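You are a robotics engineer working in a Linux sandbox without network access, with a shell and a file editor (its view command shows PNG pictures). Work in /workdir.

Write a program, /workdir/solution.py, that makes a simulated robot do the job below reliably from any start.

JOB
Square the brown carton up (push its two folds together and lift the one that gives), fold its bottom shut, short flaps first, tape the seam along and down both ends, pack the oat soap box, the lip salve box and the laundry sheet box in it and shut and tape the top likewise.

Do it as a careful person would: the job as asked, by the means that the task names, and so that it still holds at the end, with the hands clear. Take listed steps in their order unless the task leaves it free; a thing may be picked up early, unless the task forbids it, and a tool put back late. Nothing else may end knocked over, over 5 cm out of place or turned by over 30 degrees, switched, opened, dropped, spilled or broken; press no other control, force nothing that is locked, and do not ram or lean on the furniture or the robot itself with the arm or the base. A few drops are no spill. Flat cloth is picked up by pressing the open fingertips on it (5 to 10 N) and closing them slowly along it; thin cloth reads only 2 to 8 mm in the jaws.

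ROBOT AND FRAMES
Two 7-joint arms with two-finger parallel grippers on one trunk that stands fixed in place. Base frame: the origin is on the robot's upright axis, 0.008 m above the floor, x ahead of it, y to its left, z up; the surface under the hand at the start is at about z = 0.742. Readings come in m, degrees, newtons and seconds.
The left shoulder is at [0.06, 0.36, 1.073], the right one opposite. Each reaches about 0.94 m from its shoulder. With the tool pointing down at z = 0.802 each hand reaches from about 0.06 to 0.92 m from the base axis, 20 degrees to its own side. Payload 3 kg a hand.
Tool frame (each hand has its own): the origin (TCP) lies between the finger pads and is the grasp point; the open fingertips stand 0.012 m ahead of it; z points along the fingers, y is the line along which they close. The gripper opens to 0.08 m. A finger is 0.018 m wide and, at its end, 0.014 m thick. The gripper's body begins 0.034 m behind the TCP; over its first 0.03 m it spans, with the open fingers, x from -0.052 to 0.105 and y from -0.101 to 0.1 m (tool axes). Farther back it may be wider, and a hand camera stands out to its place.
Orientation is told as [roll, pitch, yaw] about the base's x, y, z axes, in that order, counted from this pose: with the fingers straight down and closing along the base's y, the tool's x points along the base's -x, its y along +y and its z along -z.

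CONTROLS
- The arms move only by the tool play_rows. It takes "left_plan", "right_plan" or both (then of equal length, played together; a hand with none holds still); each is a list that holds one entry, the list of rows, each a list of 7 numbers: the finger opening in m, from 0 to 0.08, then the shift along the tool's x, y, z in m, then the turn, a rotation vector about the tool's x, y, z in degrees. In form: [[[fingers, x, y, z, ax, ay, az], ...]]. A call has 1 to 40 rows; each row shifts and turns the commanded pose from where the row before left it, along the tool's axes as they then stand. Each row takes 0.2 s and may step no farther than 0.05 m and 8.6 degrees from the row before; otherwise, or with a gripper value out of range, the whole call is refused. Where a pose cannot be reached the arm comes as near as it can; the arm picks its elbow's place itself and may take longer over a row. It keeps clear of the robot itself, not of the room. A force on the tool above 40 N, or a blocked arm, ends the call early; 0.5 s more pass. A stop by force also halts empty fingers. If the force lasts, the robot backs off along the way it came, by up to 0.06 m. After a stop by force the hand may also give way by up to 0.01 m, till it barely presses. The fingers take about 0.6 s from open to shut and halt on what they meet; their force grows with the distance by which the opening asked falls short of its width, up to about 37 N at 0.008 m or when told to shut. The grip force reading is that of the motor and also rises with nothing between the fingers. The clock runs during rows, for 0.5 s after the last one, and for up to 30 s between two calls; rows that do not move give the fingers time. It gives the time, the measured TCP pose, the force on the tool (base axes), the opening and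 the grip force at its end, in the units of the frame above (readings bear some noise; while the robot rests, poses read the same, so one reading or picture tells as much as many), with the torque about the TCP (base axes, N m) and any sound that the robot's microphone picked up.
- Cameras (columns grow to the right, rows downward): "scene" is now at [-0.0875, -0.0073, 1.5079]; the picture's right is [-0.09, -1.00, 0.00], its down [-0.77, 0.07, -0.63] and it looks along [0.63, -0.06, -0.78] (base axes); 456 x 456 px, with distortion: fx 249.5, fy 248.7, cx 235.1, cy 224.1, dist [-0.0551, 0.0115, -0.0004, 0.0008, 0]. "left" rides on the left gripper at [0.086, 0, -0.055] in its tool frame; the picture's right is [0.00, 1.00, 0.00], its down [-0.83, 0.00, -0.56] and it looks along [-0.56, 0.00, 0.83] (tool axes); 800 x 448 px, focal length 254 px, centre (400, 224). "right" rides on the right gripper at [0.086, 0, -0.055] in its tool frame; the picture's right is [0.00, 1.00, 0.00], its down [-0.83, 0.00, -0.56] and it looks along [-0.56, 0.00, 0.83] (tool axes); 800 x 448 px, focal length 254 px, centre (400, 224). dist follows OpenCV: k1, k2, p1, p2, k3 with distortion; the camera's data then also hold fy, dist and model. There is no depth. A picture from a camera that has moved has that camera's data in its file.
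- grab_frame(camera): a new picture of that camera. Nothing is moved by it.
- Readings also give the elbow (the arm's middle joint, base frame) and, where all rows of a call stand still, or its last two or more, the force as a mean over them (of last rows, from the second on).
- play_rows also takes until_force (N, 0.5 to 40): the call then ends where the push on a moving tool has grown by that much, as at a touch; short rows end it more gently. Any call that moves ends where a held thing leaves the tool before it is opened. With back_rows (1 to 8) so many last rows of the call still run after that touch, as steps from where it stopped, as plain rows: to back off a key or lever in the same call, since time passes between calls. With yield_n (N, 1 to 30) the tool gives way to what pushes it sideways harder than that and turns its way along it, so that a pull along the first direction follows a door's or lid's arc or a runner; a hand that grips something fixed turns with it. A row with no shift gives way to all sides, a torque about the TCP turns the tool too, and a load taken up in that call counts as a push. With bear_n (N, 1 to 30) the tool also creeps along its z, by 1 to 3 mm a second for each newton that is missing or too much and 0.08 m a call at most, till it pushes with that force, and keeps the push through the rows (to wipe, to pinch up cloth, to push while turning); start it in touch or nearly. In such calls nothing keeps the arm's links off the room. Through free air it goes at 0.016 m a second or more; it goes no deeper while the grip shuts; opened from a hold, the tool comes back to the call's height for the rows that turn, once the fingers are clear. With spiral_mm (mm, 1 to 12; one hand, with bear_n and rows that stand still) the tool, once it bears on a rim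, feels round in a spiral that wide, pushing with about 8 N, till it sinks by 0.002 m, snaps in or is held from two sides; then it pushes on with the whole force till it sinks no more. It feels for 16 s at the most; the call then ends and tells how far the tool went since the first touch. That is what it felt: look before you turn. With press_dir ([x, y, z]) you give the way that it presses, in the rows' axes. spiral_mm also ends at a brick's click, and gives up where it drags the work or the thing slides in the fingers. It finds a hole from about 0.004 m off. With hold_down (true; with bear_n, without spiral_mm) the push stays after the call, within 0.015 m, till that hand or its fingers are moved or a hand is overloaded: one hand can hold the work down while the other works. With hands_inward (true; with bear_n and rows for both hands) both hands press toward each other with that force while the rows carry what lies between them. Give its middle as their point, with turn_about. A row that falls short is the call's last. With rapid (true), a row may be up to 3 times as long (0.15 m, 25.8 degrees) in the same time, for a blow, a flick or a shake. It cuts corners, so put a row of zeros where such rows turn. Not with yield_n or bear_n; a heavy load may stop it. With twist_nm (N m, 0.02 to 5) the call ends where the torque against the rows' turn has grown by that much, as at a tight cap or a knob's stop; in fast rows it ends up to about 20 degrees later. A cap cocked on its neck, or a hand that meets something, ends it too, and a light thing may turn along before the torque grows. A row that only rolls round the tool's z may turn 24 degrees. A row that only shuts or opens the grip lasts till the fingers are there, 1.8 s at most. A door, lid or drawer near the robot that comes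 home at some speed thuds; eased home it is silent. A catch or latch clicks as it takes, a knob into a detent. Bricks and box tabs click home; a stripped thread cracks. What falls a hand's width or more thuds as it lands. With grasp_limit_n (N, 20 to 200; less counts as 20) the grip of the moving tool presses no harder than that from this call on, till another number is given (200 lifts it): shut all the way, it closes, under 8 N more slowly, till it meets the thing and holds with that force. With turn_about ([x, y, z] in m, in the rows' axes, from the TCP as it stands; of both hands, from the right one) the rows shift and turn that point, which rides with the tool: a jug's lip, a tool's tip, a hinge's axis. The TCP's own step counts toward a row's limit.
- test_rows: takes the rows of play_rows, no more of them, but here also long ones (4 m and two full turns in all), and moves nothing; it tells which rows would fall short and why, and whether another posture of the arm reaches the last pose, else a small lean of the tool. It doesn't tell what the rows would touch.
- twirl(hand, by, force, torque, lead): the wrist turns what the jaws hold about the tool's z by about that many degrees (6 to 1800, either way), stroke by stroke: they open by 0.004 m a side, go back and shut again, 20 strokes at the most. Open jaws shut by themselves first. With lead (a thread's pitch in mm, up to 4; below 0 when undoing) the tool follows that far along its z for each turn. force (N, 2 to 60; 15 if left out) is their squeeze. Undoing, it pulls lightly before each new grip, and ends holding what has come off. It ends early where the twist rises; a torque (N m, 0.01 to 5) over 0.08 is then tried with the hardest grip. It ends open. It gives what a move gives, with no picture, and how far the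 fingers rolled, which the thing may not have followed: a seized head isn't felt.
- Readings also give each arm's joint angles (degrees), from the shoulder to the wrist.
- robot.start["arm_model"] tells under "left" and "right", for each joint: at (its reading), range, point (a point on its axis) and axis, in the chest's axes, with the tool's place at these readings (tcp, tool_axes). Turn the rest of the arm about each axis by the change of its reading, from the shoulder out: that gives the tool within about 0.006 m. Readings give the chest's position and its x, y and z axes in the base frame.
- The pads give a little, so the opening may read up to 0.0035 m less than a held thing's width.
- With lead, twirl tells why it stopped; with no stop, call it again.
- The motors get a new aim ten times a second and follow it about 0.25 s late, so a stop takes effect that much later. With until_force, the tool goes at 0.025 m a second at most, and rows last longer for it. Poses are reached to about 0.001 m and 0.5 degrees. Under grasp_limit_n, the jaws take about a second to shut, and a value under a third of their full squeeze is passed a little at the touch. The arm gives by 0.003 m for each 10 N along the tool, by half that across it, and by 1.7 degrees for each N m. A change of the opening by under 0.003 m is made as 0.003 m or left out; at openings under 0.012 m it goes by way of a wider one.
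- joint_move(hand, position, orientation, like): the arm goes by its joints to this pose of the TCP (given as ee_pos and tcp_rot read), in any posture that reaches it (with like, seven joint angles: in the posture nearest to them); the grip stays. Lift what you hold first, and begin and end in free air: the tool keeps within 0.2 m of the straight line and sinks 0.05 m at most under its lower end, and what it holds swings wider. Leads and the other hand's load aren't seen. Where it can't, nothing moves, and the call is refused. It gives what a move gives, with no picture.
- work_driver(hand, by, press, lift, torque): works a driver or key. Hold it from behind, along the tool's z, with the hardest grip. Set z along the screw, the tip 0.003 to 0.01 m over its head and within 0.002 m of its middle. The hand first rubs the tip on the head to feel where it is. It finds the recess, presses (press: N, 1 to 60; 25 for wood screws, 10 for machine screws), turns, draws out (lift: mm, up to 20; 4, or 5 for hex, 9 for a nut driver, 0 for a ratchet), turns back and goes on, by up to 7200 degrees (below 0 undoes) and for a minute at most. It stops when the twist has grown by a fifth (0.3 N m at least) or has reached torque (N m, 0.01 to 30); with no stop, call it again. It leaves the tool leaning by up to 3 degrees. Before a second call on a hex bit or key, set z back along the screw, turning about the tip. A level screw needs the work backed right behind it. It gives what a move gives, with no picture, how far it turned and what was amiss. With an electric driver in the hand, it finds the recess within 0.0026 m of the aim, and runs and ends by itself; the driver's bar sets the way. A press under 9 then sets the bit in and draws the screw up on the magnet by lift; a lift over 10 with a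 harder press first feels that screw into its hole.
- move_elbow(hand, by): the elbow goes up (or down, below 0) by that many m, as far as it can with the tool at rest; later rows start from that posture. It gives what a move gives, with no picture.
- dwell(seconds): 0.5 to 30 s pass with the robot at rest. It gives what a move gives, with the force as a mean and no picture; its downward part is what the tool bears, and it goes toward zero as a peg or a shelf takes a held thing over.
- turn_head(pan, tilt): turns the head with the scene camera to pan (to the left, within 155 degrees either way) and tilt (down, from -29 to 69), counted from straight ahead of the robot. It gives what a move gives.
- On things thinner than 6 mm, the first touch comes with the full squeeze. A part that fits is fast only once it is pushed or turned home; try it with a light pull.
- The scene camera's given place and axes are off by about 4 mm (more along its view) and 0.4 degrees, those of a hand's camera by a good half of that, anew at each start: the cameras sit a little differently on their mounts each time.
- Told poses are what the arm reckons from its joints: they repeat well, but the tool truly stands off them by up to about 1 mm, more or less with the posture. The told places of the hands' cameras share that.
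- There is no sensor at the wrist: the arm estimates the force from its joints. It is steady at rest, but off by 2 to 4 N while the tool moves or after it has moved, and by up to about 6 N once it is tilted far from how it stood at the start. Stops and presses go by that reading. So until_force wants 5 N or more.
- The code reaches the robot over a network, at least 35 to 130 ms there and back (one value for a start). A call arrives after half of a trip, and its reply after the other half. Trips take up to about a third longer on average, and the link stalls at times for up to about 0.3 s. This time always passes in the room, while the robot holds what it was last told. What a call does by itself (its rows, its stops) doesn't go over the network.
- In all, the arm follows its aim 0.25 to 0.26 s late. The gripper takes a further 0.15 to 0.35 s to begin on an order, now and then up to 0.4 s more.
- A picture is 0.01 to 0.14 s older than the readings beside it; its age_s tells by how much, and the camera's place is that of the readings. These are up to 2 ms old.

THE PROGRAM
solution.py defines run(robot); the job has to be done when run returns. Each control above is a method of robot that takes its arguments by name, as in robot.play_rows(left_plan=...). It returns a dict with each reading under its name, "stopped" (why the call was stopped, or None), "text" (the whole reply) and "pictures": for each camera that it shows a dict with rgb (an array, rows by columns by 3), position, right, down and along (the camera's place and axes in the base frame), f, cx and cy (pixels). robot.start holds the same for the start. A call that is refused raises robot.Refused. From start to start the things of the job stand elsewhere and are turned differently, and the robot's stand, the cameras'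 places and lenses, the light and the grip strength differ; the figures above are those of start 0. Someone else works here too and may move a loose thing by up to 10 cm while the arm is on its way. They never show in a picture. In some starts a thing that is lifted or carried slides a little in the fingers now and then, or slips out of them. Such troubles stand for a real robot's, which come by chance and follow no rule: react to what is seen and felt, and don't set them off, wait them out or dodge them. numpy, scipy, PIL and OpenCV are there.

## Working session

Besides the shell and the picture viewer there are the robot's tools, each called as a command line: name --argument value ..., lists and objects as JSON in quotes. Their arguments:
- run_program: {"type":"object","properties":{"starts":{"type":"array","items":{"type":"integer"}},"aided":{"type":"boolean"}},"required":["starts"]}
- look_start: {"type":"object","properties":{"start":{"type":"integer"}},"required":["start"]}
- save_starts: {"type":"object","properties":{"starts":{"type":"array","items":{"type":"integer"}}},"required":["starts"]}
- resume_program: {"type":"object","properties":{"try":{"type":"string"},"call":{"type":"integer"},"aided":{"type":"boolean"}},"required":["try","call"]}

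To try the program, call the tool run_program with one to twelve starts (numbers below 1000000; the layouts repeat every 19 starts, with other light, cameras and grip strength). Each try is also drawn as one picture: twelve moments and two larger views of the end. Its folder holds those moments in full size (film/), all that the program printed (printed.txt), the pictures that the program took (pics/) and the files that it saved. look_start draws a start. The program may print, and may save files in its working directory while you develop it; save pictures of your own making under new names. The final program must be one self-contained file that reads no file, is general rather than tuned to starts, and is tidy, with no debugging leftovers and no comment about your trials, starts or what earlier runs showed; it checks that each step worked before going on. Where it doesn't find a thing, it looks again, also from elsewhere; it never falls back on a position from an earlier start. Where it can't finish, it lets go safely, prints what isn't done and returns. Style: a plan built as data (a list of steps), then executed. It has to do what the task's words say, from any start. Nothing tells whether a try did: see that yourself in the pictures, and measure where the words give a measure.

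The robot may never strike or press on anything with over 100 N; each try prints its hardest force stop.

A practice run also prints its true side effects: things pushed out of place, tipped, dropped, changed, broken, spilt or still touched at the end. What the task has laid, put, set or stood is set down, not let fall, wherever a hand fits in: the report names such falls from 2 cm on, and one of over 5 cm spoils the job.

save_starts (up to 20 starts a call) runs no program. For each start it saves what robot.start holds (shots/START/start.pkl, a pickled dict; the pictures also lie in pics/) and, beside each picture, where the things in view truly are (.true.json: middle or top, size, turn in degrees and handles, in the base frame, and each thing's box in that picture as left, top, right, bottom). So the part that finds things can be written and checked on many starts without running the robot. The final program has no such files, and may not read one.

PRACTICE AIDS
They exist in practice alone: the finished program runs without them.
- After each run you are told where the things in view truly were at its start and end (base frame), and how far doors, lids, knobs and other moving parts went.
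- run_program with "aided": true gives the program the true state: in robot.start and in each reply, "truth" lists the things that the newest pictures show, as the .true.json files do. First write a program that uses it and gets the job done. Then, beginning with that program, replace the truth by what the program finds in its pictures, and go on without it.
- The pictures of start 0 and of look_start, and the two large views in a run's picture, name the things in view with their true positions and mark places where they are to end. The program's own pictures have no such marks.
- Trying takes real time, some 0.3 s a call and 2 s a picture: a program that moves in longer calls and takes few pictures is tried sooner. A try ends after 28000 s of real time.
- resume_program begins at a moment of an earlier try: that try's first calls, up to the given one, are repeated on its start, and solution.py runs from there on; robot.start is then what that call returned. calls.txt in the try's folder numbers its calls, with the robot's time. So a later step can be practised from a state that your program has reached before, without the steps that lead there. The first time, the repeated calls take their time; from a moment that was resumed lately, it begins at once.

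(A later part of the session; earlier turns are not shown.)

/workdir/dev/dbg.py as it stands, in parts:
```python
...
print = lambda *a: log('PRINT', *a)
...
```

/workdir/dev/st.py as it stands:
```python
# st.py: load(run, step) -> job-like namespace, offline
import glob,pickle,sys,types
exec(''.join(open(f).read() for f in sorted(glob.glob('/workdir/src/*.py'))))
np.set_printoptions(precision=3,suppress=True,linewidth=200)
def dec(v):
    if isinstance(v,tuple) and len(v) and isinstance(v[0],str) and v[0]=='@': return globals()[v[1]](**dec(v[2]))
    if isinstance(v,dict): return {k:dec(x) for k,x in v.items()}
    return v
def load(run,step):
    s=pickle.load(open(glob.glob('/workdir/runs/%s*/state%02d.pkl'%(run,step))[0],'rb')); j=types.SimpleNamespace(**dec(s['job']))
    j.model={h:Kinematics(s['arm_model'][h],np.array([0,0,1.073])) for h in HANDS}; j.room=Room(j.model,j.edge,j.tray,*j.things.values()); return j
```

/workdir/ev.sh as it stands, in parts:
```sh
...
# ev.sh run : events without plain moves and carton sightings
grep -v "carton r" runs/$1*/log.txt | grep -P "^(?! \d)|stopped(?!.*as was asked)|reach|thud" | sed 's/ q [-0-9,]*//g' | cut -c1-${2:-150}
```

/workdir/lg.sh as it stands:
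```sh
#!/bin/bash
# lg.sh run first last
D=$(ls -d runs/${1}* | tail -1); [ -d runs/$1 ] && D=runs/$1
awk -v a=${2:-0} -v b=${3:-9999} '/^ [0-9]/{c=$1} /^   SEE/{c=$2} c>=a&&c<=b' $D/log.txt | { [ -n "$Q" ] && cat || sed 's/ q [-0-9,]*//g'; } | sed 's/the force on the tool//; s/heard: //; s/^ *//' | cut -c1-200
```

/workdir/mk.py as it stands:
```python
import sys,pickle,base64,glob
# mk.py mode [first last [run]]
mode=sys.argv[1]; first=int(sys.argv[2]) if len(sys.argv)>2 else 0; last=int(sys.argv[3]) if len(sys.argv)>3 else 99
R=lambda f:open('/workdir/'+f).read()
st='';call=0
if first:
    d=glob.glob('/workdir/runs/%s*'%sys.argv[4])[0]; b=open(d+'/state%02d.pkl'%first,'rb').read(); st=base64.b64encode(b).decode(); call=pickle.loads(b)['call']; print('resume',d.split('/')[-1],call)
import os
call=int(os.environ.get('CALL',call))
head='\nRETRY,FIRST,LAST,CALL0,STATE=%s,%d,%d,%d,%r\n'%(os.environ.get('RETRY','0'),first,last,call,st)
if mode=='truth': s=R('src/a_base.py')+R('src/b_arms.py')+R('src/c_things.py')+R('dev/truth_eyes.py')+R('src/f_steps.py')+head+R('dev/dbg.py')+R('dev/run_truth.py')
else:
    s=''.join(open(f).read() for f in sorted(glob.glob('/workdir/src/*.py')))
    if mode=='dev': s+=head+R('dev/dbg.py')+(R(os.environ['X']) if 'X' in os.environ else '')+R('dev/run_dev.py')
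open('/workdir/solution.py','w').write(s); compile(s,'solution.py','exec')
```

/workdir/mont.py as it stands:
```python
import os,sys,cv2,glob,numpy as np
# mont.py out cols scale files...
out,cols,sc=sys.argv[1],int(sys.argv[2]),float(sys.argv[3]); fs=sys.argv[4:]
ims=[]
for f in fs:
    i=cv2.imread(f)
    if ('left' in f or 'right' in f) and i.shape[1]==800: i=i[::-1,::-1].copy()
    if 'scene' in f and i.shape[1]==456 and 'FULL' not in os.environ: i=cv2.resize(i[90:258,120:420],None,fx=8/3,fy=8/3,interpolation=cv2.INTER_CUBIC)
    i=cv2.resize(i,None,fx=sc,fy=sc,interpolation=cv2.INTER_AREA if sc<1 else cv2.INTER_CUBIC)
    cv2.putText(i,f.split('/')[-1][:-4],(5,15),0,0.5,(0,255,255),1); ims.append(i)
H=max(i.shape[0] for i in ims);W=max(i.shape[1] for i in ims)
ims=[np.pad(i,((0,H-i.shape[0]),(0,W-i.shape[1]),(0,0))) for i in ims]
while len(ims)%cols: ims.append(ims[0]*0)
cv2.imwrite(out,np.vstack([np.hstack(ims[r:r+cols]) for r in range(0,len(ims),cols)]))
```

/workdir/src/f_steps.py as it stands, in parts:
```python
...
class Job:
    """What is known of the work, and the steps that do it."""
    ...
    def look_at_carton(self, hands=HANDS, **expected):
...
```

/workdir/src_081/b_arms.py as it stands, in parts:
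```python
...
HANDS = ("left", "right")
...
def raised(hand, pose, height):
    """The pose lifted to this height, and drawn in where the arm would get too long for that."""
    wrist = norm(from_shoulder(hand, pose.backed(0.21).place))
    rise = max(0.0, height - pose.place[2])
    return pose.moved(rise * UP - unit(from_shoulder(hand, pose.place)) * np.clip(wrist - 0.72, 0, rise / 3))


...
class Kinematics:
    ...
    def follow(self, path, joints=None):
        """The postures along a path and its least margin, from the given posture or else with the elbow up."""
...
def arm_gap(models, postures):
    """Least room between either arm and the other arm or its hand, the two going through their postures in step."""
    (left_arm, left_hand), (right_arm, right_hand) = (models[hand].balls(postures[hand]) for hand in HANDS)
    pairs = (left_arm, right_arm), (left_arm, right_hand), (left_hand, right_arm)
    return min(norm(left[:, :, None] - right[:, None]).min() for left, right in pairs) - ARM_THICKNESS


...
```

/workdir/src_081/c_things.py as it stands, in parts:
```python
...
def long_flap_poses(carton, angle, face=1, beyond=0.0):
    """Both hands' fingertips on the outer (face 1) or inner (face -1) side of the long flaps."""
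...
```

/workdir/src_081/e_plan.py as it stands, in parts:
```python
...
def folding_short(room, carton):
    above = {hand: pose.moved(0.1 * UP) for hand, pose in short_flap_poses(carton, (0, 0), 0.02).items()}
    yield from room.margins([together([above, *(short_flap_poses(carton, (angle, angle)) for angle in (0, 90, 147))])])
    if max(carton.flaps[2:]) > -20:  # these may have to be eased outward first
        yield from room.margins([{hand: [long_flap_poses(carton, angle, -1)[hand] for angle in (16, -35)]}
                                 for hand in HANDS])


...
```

View /workdir/m.png

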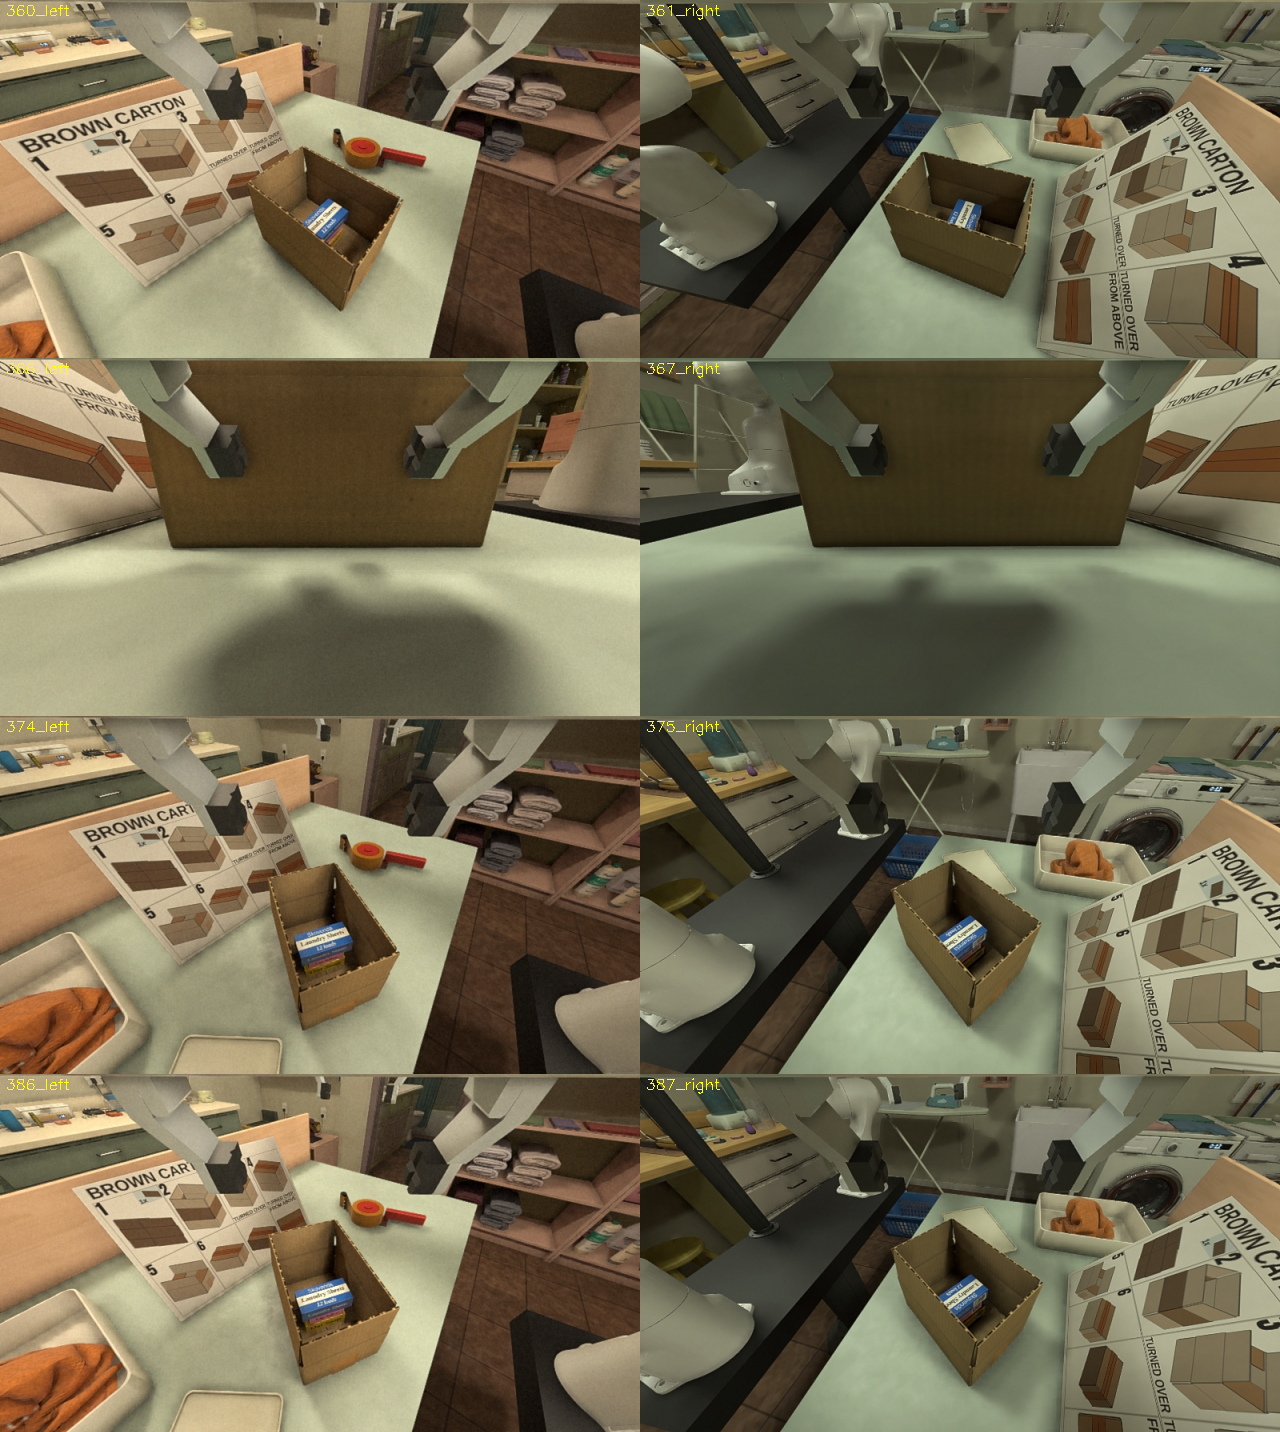

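```bash
cd /workdir && cat dev/run_dev.py | head -70; cat > dev/e73.py <<'EOF'
exec(open('/workdir/dev/st.py').read())
j=load('081_start1009',13)
for hd,xy in ((50,(0.577,-0.219)),(60,(0.577,-0.219)),(70,(0.577,-0.219)),(50,(0.6,-0.15)),(60,(0.6,-0.15)),(90,(0.6,-0.15))):
    c=replace(j.carton,foot=np.array([*xy,j.table]),heading=hd,flaps=(0,0,6,6))
    print(hd,xy,'short',np.round(list(folding_short(j.room,c))))
    P=long_flap_poses(c,16,-1,0.045)
    for z in (0,0.27):
        post={h:j.model[h].follow([P[h],raised(h,P[h],j.table+z)])[0][-1:] for h in HANDS}
        print('  gap',round(arm_gap(j.model,post),3),[P[h].place for h in HANDS],[np.degrees(post[h]).round() for h in HANDS])
EOF
OMP_NUM_THREADS=1 python3 dev/e73.py; grep -h "refused" runs/0[67]*/log.txt runs/08*/log.txt | cut -c1-230 | sed 's/refused [0-9]*//' | sort | uniq -c
```

```text
def err(a, t, per=360):
    if a is None: return 'NONE'
    s = '%s/%.1f' % (fm(a.foot - t.foot, 1000), wrap(a.heading - t.heading, 0, per))
    return s + (' c%.0f f%s' % (a.corner - t.corner, fm(np.subtract(a.flaps, t.flaps))) if isinstance(a, Carton) else ' ROLL %d' % a.roll if isinstance(a, Gun) and a.roll != t.roll else ' FORM %s' % fm(a.size, 1000) if isinstance(a, Box) and a.size != t.size else '')
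def spied(name, find):
    def call(views, thing, *a):
        t0 = _time.time(); found = find(views, thing, *a); t = None
        try: t = {'carton': lambda: true_carton(thing), 'gun': true_gun, 'box': lambda: true_box(thing.name)}[name]()
        except Exception: pass
        if name == 'carton' and T.get('brown carton', {}).get('_call', -9) < CALL[0] - 2: t = None
        q = 'q%.2f,%.2f' % (contrast(views, found), edge_support(views, found).mean()) if found else ''
        log('   SEE', CALL[0], name, 'r%s' % (a[:1] or '?'), *(('true', show(t), 'err', err(found, t, 180 if name == 'box' else 360)) if t else (show(found) if found else 'NONE',)), q)
        pickle.dump(dict(name=name, guess=enc(thing), true=t and enc(t), found=found and enc(found), args=a, views=[(v.tag, v.place, v.axes, v.hands) for v in views]), open('see%03d_%s%d.pkl' % (CALL[0], name, len(SEES)), 'wb')); SEES.append(1)
        return found
    return call
SEES = []
find_carton, find_gun, find_box = spied('carton', find_carton), spied('gun', find_gun), spied('box', find_box)
_st = still_there
still_there = lambda views, carton: spied('carton', lambda v, c, r: c if _st(v, c) else None)(views, carton, 0)
_vi = View.__init__
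def _view_init(s, picture, hands, *a): _vi(s, picture, hands, *a); s.tag = CALL[0]; s.hands = hands
View.__init__ = _view_init
_ts = taped_share
def taped_share(views, carton):
    r = _ts(views, carton); log('%s taped %.2f' % ('NOTE' if r < 1 else '  ', r)); return r
_pt = Job.press_tape
def _press(s, *a):
    r = _pt(s, *a); log('  ' if all(r) else 'NOTE', 'pressed', fm(r)); return r
Job.press_tape = _press
_choose = choose
def choose(options, margins, favour=0):
    t0 = _time.time(); o = _choose(options, margins, favour)
    if len(options) > 100:
        v = list(margins(o)); log('   CHOSE', show(o) if isinstance(o, Thing) else [show(x) if isinstance(x, Thing) else np.round(x, 2).tolist() for x in o], 'm%.0f#%d %.0fs' % (min(v), np.argmin(v), _time.time() - t0))
    return o
_run = run; _Job = Job; _PLAN = list(PLAN)
def run(robot):
    global Job
    if STATE: T.update(STATE['T'])
    robot = Spy(robot); job = JOB[0] = _Job(robot); Job = lambda r: job
    if STATE:
        job.__dict__.update(dec(STATE['job'])); job.eyes.offsets = STATE['offsets']; job.eyes.gains = STATE.get('gains', job.eyes.gains)
        if 'boxes' in job.__dict__: job.things = {GUN: job.__dict__.pop('gun'), **job.__dict__.pop('boxes')}
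    def wrapped(i, step):
        def call(job):
            if i not in BEGUN:
                BEGUN.add(i); pickle.dump(dict(call=CALL[0], T=T, offsets=job.eyes.offsets, gains=job.eyes.gains, arm_model=robot.start['arm_model'], job=enc({k: v for k, v in job.__dict__.items() if k not in ('arms', 'eyes', 'views', 'forms', 'put_back')})), open('state%02d.pkl' % i, 'wb'))
            if i > LAST: raise StopIteration
            log('STEP', i, step.name, 'call', CALL[0], 't%.0f' % job.arms.reading['time'])
            try:
                if step.chore: job.place_for(step.chore)
                step.action(job)
            except (Trouble, robot.Refused) as e:
                log('TROUBLE', i, '#%d' % CALL[0], *[f.name for f in traceback.extract_tb(e.__traceback__)[1:] if f.name not in ('move', 'call')], str(e)[:150])
                for c in ('scene', 'left', 'right'): robot.grab_frame(camera=c)
                if not RETRY: raise StopIteration
                raise
            if i == 0: log('   gains', *(fm(g, 100) for g in job.eyes.gains.values()))
            if i == 2: log('   table %.4f edge %s' % (job.table, show(job.edge)), 'true %.4f' % zt() if 'toiletries tray' in T else '')
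        return Step(step.name, call)
    BEGUN = set(); PLAN[:] = [wrapped(i, s) for i, s in enumerate(_PLAN) if i >= FIRST]
    try: _run(robot); log('END t%.0f' % job.arms.reading['time'])
    except StopIteration: log('STOPPED')
    except Exception: log('CRASH', traceback.format_exc()[-900:])
_tt = _Job.touch_table
def _touch(s, hand):
    r = _tt(s, hand); log('%s touch %s %.1f' % ('NOTE' if abs(r[2]) > 0.002 else '  ', hand, 1000 * r[2])); return r
_Job.touch_table = _touch
50 (0.577, -0.219) short [ 53.  34.  44.  34. 232. 348.  20.  16.]
  gap 0.038 [array([ 0.605, -0.186,  0.968]), array([ 0.549, -0.252,  0.968])] [array([[ 32.,  49.,  16.,  62.,   6.,  69., -90.]]), array([[  9.,  -4.,   2., 144.,  25.,  28., -59.]])]
  gap 0.047 [array([ 0.605, -0.186,  0.968]), array([ 0.549, -0.252,  0.968])] [array([[ 32.,  41.,  13.,  66.,  10.,  73., -91.]]), array([[  8., -10.,   2., 141.,  20.,  37., -54.]])]
60 (0.577, -0.219) short [ 12.  38.  41.  26. 262. 356.  26.  20.]
  gap 0.028 [array([ 0.599, -0.181,  0.968]), array([ 0.555, -0.257,  0.968])] [array([[ 31.,  45.,  16.,  71.,   7.,  62., -81.]]), array([[  5.,  -2.,   5., 141.,  27.,  32., -72.]])]
  gap 0.041 [array([ 0.599, -0.181,  0.968]), array([ 0.555, -0.257,  0.968])] [array([[ 31.,  37.,  14.,  74.,  10.,  66., -82.]]), array([[  5.,  -9.,   4., 139.,  23.,  41., -67.]])]
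70 (0.577, -0.219) short [-13.  44.  39.  21. 286. 323.  31.  25.]
  gap 0.026 [array([ 0.592, -0.178,  0.968]), array([ 0.562, -0.26 ,  0.968])] [array([[ 31.,  41.,  16.,  78.,   8.,  56., -72.]]), array([[  5.,  -1.,   3., 138.,  27.,  37., -83.]])]
  gap 0.038 [array([ 0.592, -0.178,  0.968]), array([ 0.562, -0.26 ,  0.968])] [array([[ 32.,  35.,  13.,  78.,  10.,  61., -72.]]), array([[  5.,  -6.,   2., 135.,  23.,  45., -78.]])]
50 (0.6, -0.15) short [  8.  26.  39.  36. 187. 356.  25.  21.]
  gap 0.05 [array([ 0.628, -0.117,  0.968]), array([ 0.572, -0.183,  0.968])] [array([[ 24.,  43.,  18.,  73.,   6.,  67., -96.]]), array([[ 21.,   2.,  -2., 137.,  21.,  27., -49.]])]
  gap 0.056 [array([ 0.628, -0.117,  0.968]), array([ 0.572, -0.183,  0.968])] [array([[ 25.,  36.,  15.,  76.,  10.,  71., -96.]]), array([[ 20.,  -4.,  -2., 135.,  17.,  35., -45.]])]
60 (0.6, -0.15) short [-33.  30.  36.  29. 216. 356.  31.  25.]
  gap 0.036 [array([ 0.622, -0.112,  0.968]), array([ 0.578, -0.188,  0.968])] [array([[ 23.,  39.,  17.,  80.,   8.,  60., -87.]]), array([[ 19.,   3.,  -2., 135.,  25.,  31., -63.]])]
  gap 0.045 [array([ 0.622, -0.112,  0.968]), array([ 0.578, -0.188,  0.968])] [array([[ 25.,  35.,  15.,  78.,  10.,  66., -87.]]), array([[ 18.,  -3.,  -2., 132.,  20.,  39., -58.]])]
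90 (0.6, -0.15) short [-65.  47.  29.  -6. 286. 321.  42.  41.]
  gap 0.035 [array([ 0.6  , -0.107,  0.968]), array([ 0.6  , -0.193,  0.968])] [array([[ 25.,  30.,  15.,  96.,   9.,  44., -58.]]), array([[ 16.,   9.,  -3., 125.,  26.,  45., -95.]])]
  gap 0.04 [array([ 0.6  , -0.107,  0.968]), array([ 0.6  , -0.193,  0.968])] [array([[ 27.,  26.,  13.,  93.,  11.,  51., -58.]]), array([[ 15.,   4.,  -3., 122.,  23.,  52., -91.]])]
     28 NOTE  joint_move left it found no way there; nothing moved
     20 NOTE  joint_move right it found no way there; nothing moved
```

```bash
cd /workdir && cat > dev/x9.py <<'EOF'
_pf = Job.place_for
def _place(s, chore):
    if not hasattr(s, 'begun'):
        s.begun = 1; s.look_at_carton(foot=np.array([0.577, -0.219, s.table]), heading=50, flaps=(0, 0, 6, 6))
    _pf(s, chore)
Job.place_for = _place
EOF
X=dev/x9.py CALL=329 python3 mk.py dev 13 13 081_start1009; grep -B2 -A2 "refused" runs/07[6-9]*/log.txt runs/081*/log.txt | sed 's/ q [-0-9,]*//g' | cut -c6-150 | head -50
```

```text
resume 081_start1009 303
076_start111/log.txt-   SEE 117 carton r0.25 true (570,-284,754) 99.9 inv c87.7 f89,89,52,51 err -0,1,1/0.1 c0 f-1,-2,1,1 q0.76,0.95
076_start111/log.txt- 118 t273 | r 440,-500,1114 F 2,0,-0 w80.0
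076_start111/log.txt:NOTE refused 118 joint_move left it found no way there; nothing moved
076_start111/log.txt- 119 t278 | l 486,-279,1086 F -2,3,0 w70.0
076_start111/log.txt- 120 t279 | l 486,-279,1085 F -2,2,-0 w70.0 | r 440,-500,1114 F 1,-1,-1 w80.0 left hand out of reach, approached as far as t

076_start111/log.txt- 124 t280 | l 486,-279,1085 F -2,2,-0 w80.0 | r 440,-500,1114 F 1,-1,-1 w80.0
076_start111/log.txt- 125 t281 | l 484,-280,1089 F -2,2,-1 w80.0 | r 440,-500,1125 F 2,0,-3 w80.0 left hand out of reach, approached as far as th
076_start111/log.txt:NOTE refused 125 joint_move right it found no way there; nothing moved
076_start111/log.txt- 126 t283 | r 441,-500,1094 F 3,-0,1 w80.0
076_start111/log.txt- 127 t287 | l 439,270,1114 F -1,1,0 w80.0

076_start111/log.txt-STEP 8 tape the bottom's seam along and down both ends call 133 t300
076_start111/log.txt-   CHOSE [] m8#6 11s
076_start111/log.txt:NOTE refused 133 joint_move left it found no way there; nothing moved
076_start111/log.txt- 134 t316 | l 485,-276,1084 F -3,1,0 w70.0 left hand out of reach, approached as far as the arm can: row 25 (row 25: the arm
076_start111/log.txt-TROUBLE 8 #134 tape hold_flaps approach_carton travel travel swing carry the left hand could not reach its pose

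076_start111/log.txt- 138 t318 | l 485,-277,1085 F -3,1,1 w80.0 | r 440,-500,1114 F 1,-0,0 w80.0
076_start111/log.txt- 139 t319 | l 478,-278,1098 F -1,1,-1 w80.0 | r 440,-500,1135 F 1,-2,-1 w80.0 left hand out of reach, approached as far as t
076_start111/log.txt:NOTE refused 139 joint_move right it found no way there; nothing moved
076_start111/log.txt- 140 t321 | r 440,-500,1104 F 1,-1,1 w80.0
076_start111/log.txt- 141 t324 | l 440,270,1114 F -1,1,0 w80.0

076_start111/log.txt-STEP 8 tape the bottom's seam along and down both ends call 147 t338
076_start111/log.txt-   CHOSE [] m8#6 11s
076_start111/log.txt:NOTE refused 147 joint_move left it found no way there; nothing moved
076_start111/log.txt- 148 t354 | l 485,-278,1084 F -4,1,-0 w70.0 left hand out of reach, approached as far as the arm can: row 25 (row 25: the ar
076_start111/log.txt-TROUBLE 8 #148 tape hold_flaps approach_carton travel travel swing carry the left hand could not reach its pose

076_start111/log.txt- 152 t355 | l 485,-278,1084 F -4,2,0 w80.0 | r 440,-500,1114 F 2,-1,-1 w80.0
076_start111/log.txt- 153 t358 | l 475,-280,1106 F -2,0,0 w80.0 | r 440,-500,1144 F 3,-0,-3 w80.0 left hand out of reach, approached as far as th
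076_start111/log.txt:NOTE refused 153 joint_move right it found no way there; nothing moved
076_start111/log.txt- 154 t360 | r 440,-500,1114 F 3,0,-0 w80.0
076_start111/log.txt- 155 t364 | l 440,270,1115 F -1,1,-0 w80.0

076_start111/log.txt-STEP 8 tape the bottom's seam along and down both ends call 161 t377
076_start111/log.txt-   CHOSE [] m8#6 10s
076_start111/log.txt:NOTE refused 161 joint_move left it found no way there; nothing moved
076_start111/log.txt- 162 t392 | l 484,-276,1084 F -3,1,0 w70.0 left hand out of reach, approached as far as the arm can: row 25 (row 25: the arm
076_start111/log.txt-TROUBLE 8 #162 tape hold_flaps approach_carton travel travel swing carry the left hand could not reach its pose

076_start111/log.txt- 166 t394 | l 485,-276,1084 F -3,-0,0 w80.0 | r 440,-500,1115 F 1,-1,-1 w80.0
076_start111/log.txt- 167 t394 | l 478,-278,1098 F -3,1,0 w80.0 | r 440,-500,1135 F 2,-2,-2 w80.0 left hand out of reach, approached as far as th
076_start111/log.txt:NOTE refused 167 joint_move right it found no way there; nothing moved
076_start111/log.txt- 168 t397 | r 440,-500,1105 F 2,-0,1 w80.0
076_start111/log.txt- 169 t400 | l 440,270,1115 F -1,-2,-1 w80.0

076_start111/log.txt-STEP 8 tape the bottom's seam along and down both ends call 175 t412
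076_start111/log.txt-   CHOSE [] m8#6 10s
```

resume_program --try "080_start1009" --call 329 --aided true

```text
start 1009: the program ran to its end; ended at 709 s after 11 calls; force stops 1, the hardest at 46 N; side effects: none; picture: runs/083_start1009/film.png
truly, at the start (base frame, m): brown carton middle [0.562, -0.277, 0.759], turned -85.0 degrees; oat soap box middle [0.535, 0.166, 0.777], turned -148.0 degrees; brown carton inside top [0.517, -0.281, 0.836], turned -85.0 degrees; lip salve box middle [0.575, 0.092, 0.772], turned -157.0 degrees; laundry sheet box middle [0.613, 0.022, 0.776], turned -150.0 degrees; brown carton front bottom flap middle [0.473, -0.285, 0.759], turned to 0.0 degrees (shut 90.0, open 0.0); brown carton left bottom flap middle [0.474, -0.249, 0.766], turned to 0.0 degrees (shut 90.0, open 0.0); brown carton back bottom flap middle [0.486, -0.434, 0.768], turned to 0.0 degrees (shut 90.0, open 0.0); toiletries tray middle [0.573, 0.096, 0.762], turned -152.0 degrees; brown carton left wall middle [0.559, -0.242, 0.766], turned to 2.0 degrees (shut 90.0, open 0.0); brown carton back wall middle [0.575, -0.426, 0.768], turned to 178.0 degrees (shut 90.0, open 0.0); brown carton left top flap middle [0.643, -0.234, 0.766], turned to 0.0 degrees (shut 90.0, open 0.0); brown carton front top flap middle [0.65, -0.269, 0.759], turned to 0.0 degrees (shut 90.0, open 0.0); brown carton back top flap middle [0.663, -0.418, 0.768], turned to 0.0 degrees (shut 90.0, open 0.0); red tape gun middle [0.594, -0.64, 0.786], turned 9.0 degrees
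truly, at the end (base frame, m): brown carton middle [0.53, -0.278, 0.81], turned 140.0 degrees; oat soap box middle [0.579, -0.218, 0.777], turned -129.0 degrees; lip salve box middle [0.576, -0.219, 0.804], turned -130.0 degrees; laundry sheet box middle [0.576, -0.22, 0.83], turned -130.0 degrees; brown carton right top flap middle [0.491, -0.146, 0.895], turned to -0.0 degrees (shut 90.0, open 0.0); brown carton back top flap middle [0.622, -0.16, 0.898], turned to 5.9 degrees (shut 90.0, open 0.0); brown carton front top flap middle [0.532, -0.275, 0.898], turned to 6.0 degrees (shut 90.0, open 0.0); brown carton left top flap middle [0.663, -0.289, 0.895], turned to 0.1 degrees (shut 90.0, open 0.0); brown carton right wall middle [0.491, -0.146, 0.81], turned to 88.2 degrees (shut 90.0, open 0.0); brown carton back wall middle [0.625, -0.157, 0.81], turned to 91.8 degrees (shut 90.0, open 0.0); brown carton right bottom flap middle [0.521, -0.17, 0.763], turned to 89.8 degrees (shut 90.0, open 0.0); brown carton back bottom flap middle [0.6, -0.187, 0.759], turned to 90.1 degrees (shut 90.0, open 0.0); brown carton left wall middle [0.663, -0.289, 0.81], turned to 88.2 degrees (shut 90.0, open 0.0); brown carton front bottom flap middle [0.554, -0.249, 0.759], turned to 90.1 degrees (shut 90.0, open 0.0); brown carton left bottom flap middle [0.633, -0.266, 0.763], turned to 89.8 degrees (shut 90.0, open 0.0); carton leaflet middle [0.885, -0.277, 0.89], turned -103.0 degrees
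truly, parts that move: brown carton front bottom flap turns from 90 (shut) to 0 (open) degrees: 0 at the start, -0.5 to 90.3 on the way, 90.1 at the end; brown carton left bottom flap turns from 90 (shut) to 0 (open) degrees: 0 at the start, 0 to 142.7 on the way, 89.8 at the end; brown carton back bottom flap turns from 90 (shut) to 0 (open) degrees: 0 at the start, -1.2 to 90.3 on the way, 90.1 at the end; brown carton left wall turns from 90 (shut) to 0 (open) degrees: 2 at the start, 2 to 133.8 on the way, 88.2 at the end; brown carton back wall turns from 90 (shut) to 0 (open) degrees: 178 at the start, 46.2 to 178 on the way, 91.8 at the end; brown carton left top flap turns from 90 (shut) to 0 (open) degrees: 0 at the start, 0 to 0.1 on the way, 0.1 at the end; brown carton front top flap turns from 90 (shut) to 0 (open) degrees: 0 at the start, -102.5 to 25.3 on the way, 6 at the end; brown carton back top flap turns from 90 (shut) to 0 (open) degrees: 0 at the start, -101.5 to 25.6 on the way, 5.9 at the end
```

```bash
cd /workdir && Q=1 ./lg.sh 083_start1009; for d in runs/07[4-9]* runs/081*; do grep -q "STEP 13" $d/log.txt && { echo -n "$(basename $d) "; awk '/^STEP 13/{p=1} /^STEP 14/{p=0} p' $d/log.txt | grep "SEE.*r0.25\|refused" | sed 's/.*true ([^)]*) //; s/ upr c[0-9.]*//; s/ err.* f/ e/; s/ q.*//; s/NOTE refused [0-9]* joint_move/REF/; s/ it found.*//' | grep -v "f[89][0-9]" | tr '\n' '|'; echo; }; done; python3 mont.py m.png 3 0.9 $(ls runs/083_start1009/pics/*.png | tail -3)
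```

```text
STEP 13 fold the top's short flaps call 329 t696
330 t697 | l 510,-102,1148 F -0,-1,-1 w79.7 q 41,8,4,100,3,61,-16
331 t698 | r 601,-352,1149 F 3,1,-1 w79.7 q 1,-2,-4,110,12,76,-106
332 t699 | l 510,-102,1148 F -1,-2,-1 w79.7 q 41,8,4,100,3,61,-16 | r 601,-352,1149 F 3,1,-1 w79.7 q 1,-2,-4,110,12,76,-106
SEE 334 carton r0.25 true (578,-218,757) 50.2 upr c91.8 f-0,0,6,6 err 1,0,1/-0.3 c1 f0,-0,-0,78 q0.59,0.81
CHOSE [] m16#8 0s
335 t703 | l 532,-194,1028 F -1,-1,-0 w79.7 q 35,35,14,78,11,67,-88
NOTE refused 335 joint_move right it found no way there; nothing moved
336 t709 | r 597,-244,1064 F 2,1,-1 w69.7 q 96,-39,-80,128,-32,48,-26 stopped in row 12 (left hand):  passed its limit at 46 N (the readings are from after the stop) (hand on the other arm); the comm
TROUBLE 13 #336 fold_short_flaps bend_long_flaps approach_carton travel travel swing carry stopped in row 12 (left hand):  passed its limit at 46 N (the readings are from after the stop) (hand on the 
STOPPED
074_start64 99.7 f0,0,6,6 e0,-0,1,-1|80.3 f0,0,6,6 e0,-0,1,-0|80.3 f0,0,-6,-6 e0,-0,0,-1|
075_start104 
075_start105 
075_start106 80.0 f0,0,6,6 e0,-0,1,-0|70.1 f0,0,6,6 e0,-0,1,-0|70.0 f0,0,-6,-6 e0,-0,1,-1|
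075_start107 120.1 f0,0,6,6 e0,-0,0,-1|80.1 f0,0,6,6 e0,-0,1,-1|80.1 f0,0,-6,-6 e0,-0,0,-1|
075_start108 122.8 f-12,65,-16,-7 e12,-65,-1,-1|122.5 f-12,65,-19,-7 e12,-65,-1,-1|122.4 f-12,65,-60,-6 err NONE |122.4 f-12,65,-60,-6 e12,-65,1,-1|121.8 f-12,65,-20,-5 e12,-65,-0,-1|121.5 f-12,65,-19,-4 e12,-65,-0,-1|120.7 f-12,65,-24,-4 err NONE |120.7 f-12,65,-24,-4 e12,-65,1,-1|120.2 f-12,65,-18,-4 e12,-65,-1,-1|
075_start112 79.0 f0,0,6,6 e0,-0,0,1|70.1 f0,0,6,6 e0,-0,0,1|69.7 f0,0,-6,-6 e0,-0,-1,1|
075_start59 78.4 f0,0,6,6 e0,-0,1,1|60.1 f0,0,6,6 e0,-0,2,-0|59.7 f0,0,-6,-6 e0,-0,1,-1|
076_start106 
076_start108 110.0 f0,0,6,6 e0,-0,1,-1|70.1 f0,0,6,6 e0,-0,1,0|70.0 f0,0,-6,-6 e0,-0,0,-1|
076_start120 110.7 f0,0,6,6 e0,-0,1,1|70.0 f0,0,6,6 e0,-0,3,2|70.0 f0,0,-6,-6 e0,-0,1,-1|
076_start127 89.0 f0,0,6,6 e0,-0,1,0|70.1 f0,0,6,6 e0,-0,1,2|69.7 f0,0,-6,-6 e0,-0,1,-1|
076_start129 
076_start132 
077_start111 99.7 f0,0,6,6 e0,-0,0,-1|69.8 f0,0,6,6 e0,-0,-0,0|69.7 f0,0,-6,-6 e0,-0,-0,-0|
077_start130 98.9 f0,0,6,6 e0,-0,1,0|70.1 f0,0,6,6 e0,-0,2,0|69.7 f0,0,-6,-6 e0,-0,0,-1|
077_start134 79.8 f0,0,6,6 e0,-0,-0,2|60.3 f0,0,6,6 e0,-0,-0,1|60.3 f0,0,-6,-6 e0,-0,-0,-2|
077_start135 100.2 f-0,0,6,6 e0,-0,1,-1|60.3 f-0,0,6,6 e0,-0,1,-0|60.3 f-0,0,-6,-6 e0,-0,0,-1|
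077_start136 109.7 f0,0,6,6 e0,-0,1,-1|80.3 f0,0,6,6 e0,-0,2,-1|REF right|80.0 f0,0,-6,-6 e0,-0,0,-0|
077_start137 78.7 f0,0,6,6 e0,-0,1,1|60.3 f0,0,6,6 e0,-0,1,1|60.1 f0,0,-6,-6 e0,-0,1,-0|
077_start138 129.8 f-0,0,6,6 e0,-0,0,-0|70.3 f-0,0,6,6 e0,-0,1,-0|70.1 f-0,0,-6,-6 e0,-0,0,-0|
078_start140 119.7 f0,0,6,6 e0,-0,1,-1|70.3 f0,0,6,6 e0,-0,1,-0|70.3 f0,0,-6,-6 e0,-0,0,-1|
078_start141 
078_start142 119.9 f0,0,6,6 e0,-0,-0,-1|70.1 f0,0,6,6 e0,-0,0,-1|70.1 f0,0,-6,-6 e0,-0,0,-1|
078_start143 
078_start145 89.5 f0,0,6,6 e0,-0,0,-1|89.5 f0,0,6,6 e0,-0,0,-1|60.1 f0,0,6,6 e0,-0,0,-0|60.1 f0,0,-6,-6 e0,-0,0,-1|
078_start147 109.7 f-0,0,6,6 e0,-0,0,-1|79.8 f-0,0,6,6 e0,-0,-0,-1|79.8 f-0,0,-6,-6 e0,-0,-0,-2|
078_start150 99.7 f-0,0,6,6 e0,-0,1,0|69.8 f-0,0,6,6 e0,-0,1,1|69.5 f-0,0,-6,-6 e0,-0,0,-0|
079_start133 101.3 f-0,0,6,6 e0,-0,1,-0|70.4 f-0,0,6,6 e0,-0,1,-0|70.1 f-0,0,-6,-6 e0,-0,-0,-1|
081_start1009 79.0 f0,0,6,6 e0,-0,2,1|60.2 f0,0,6,6 e0,-0,2,1|59.8 f0,0,-6,-6 e0,-0,0,-0|
```

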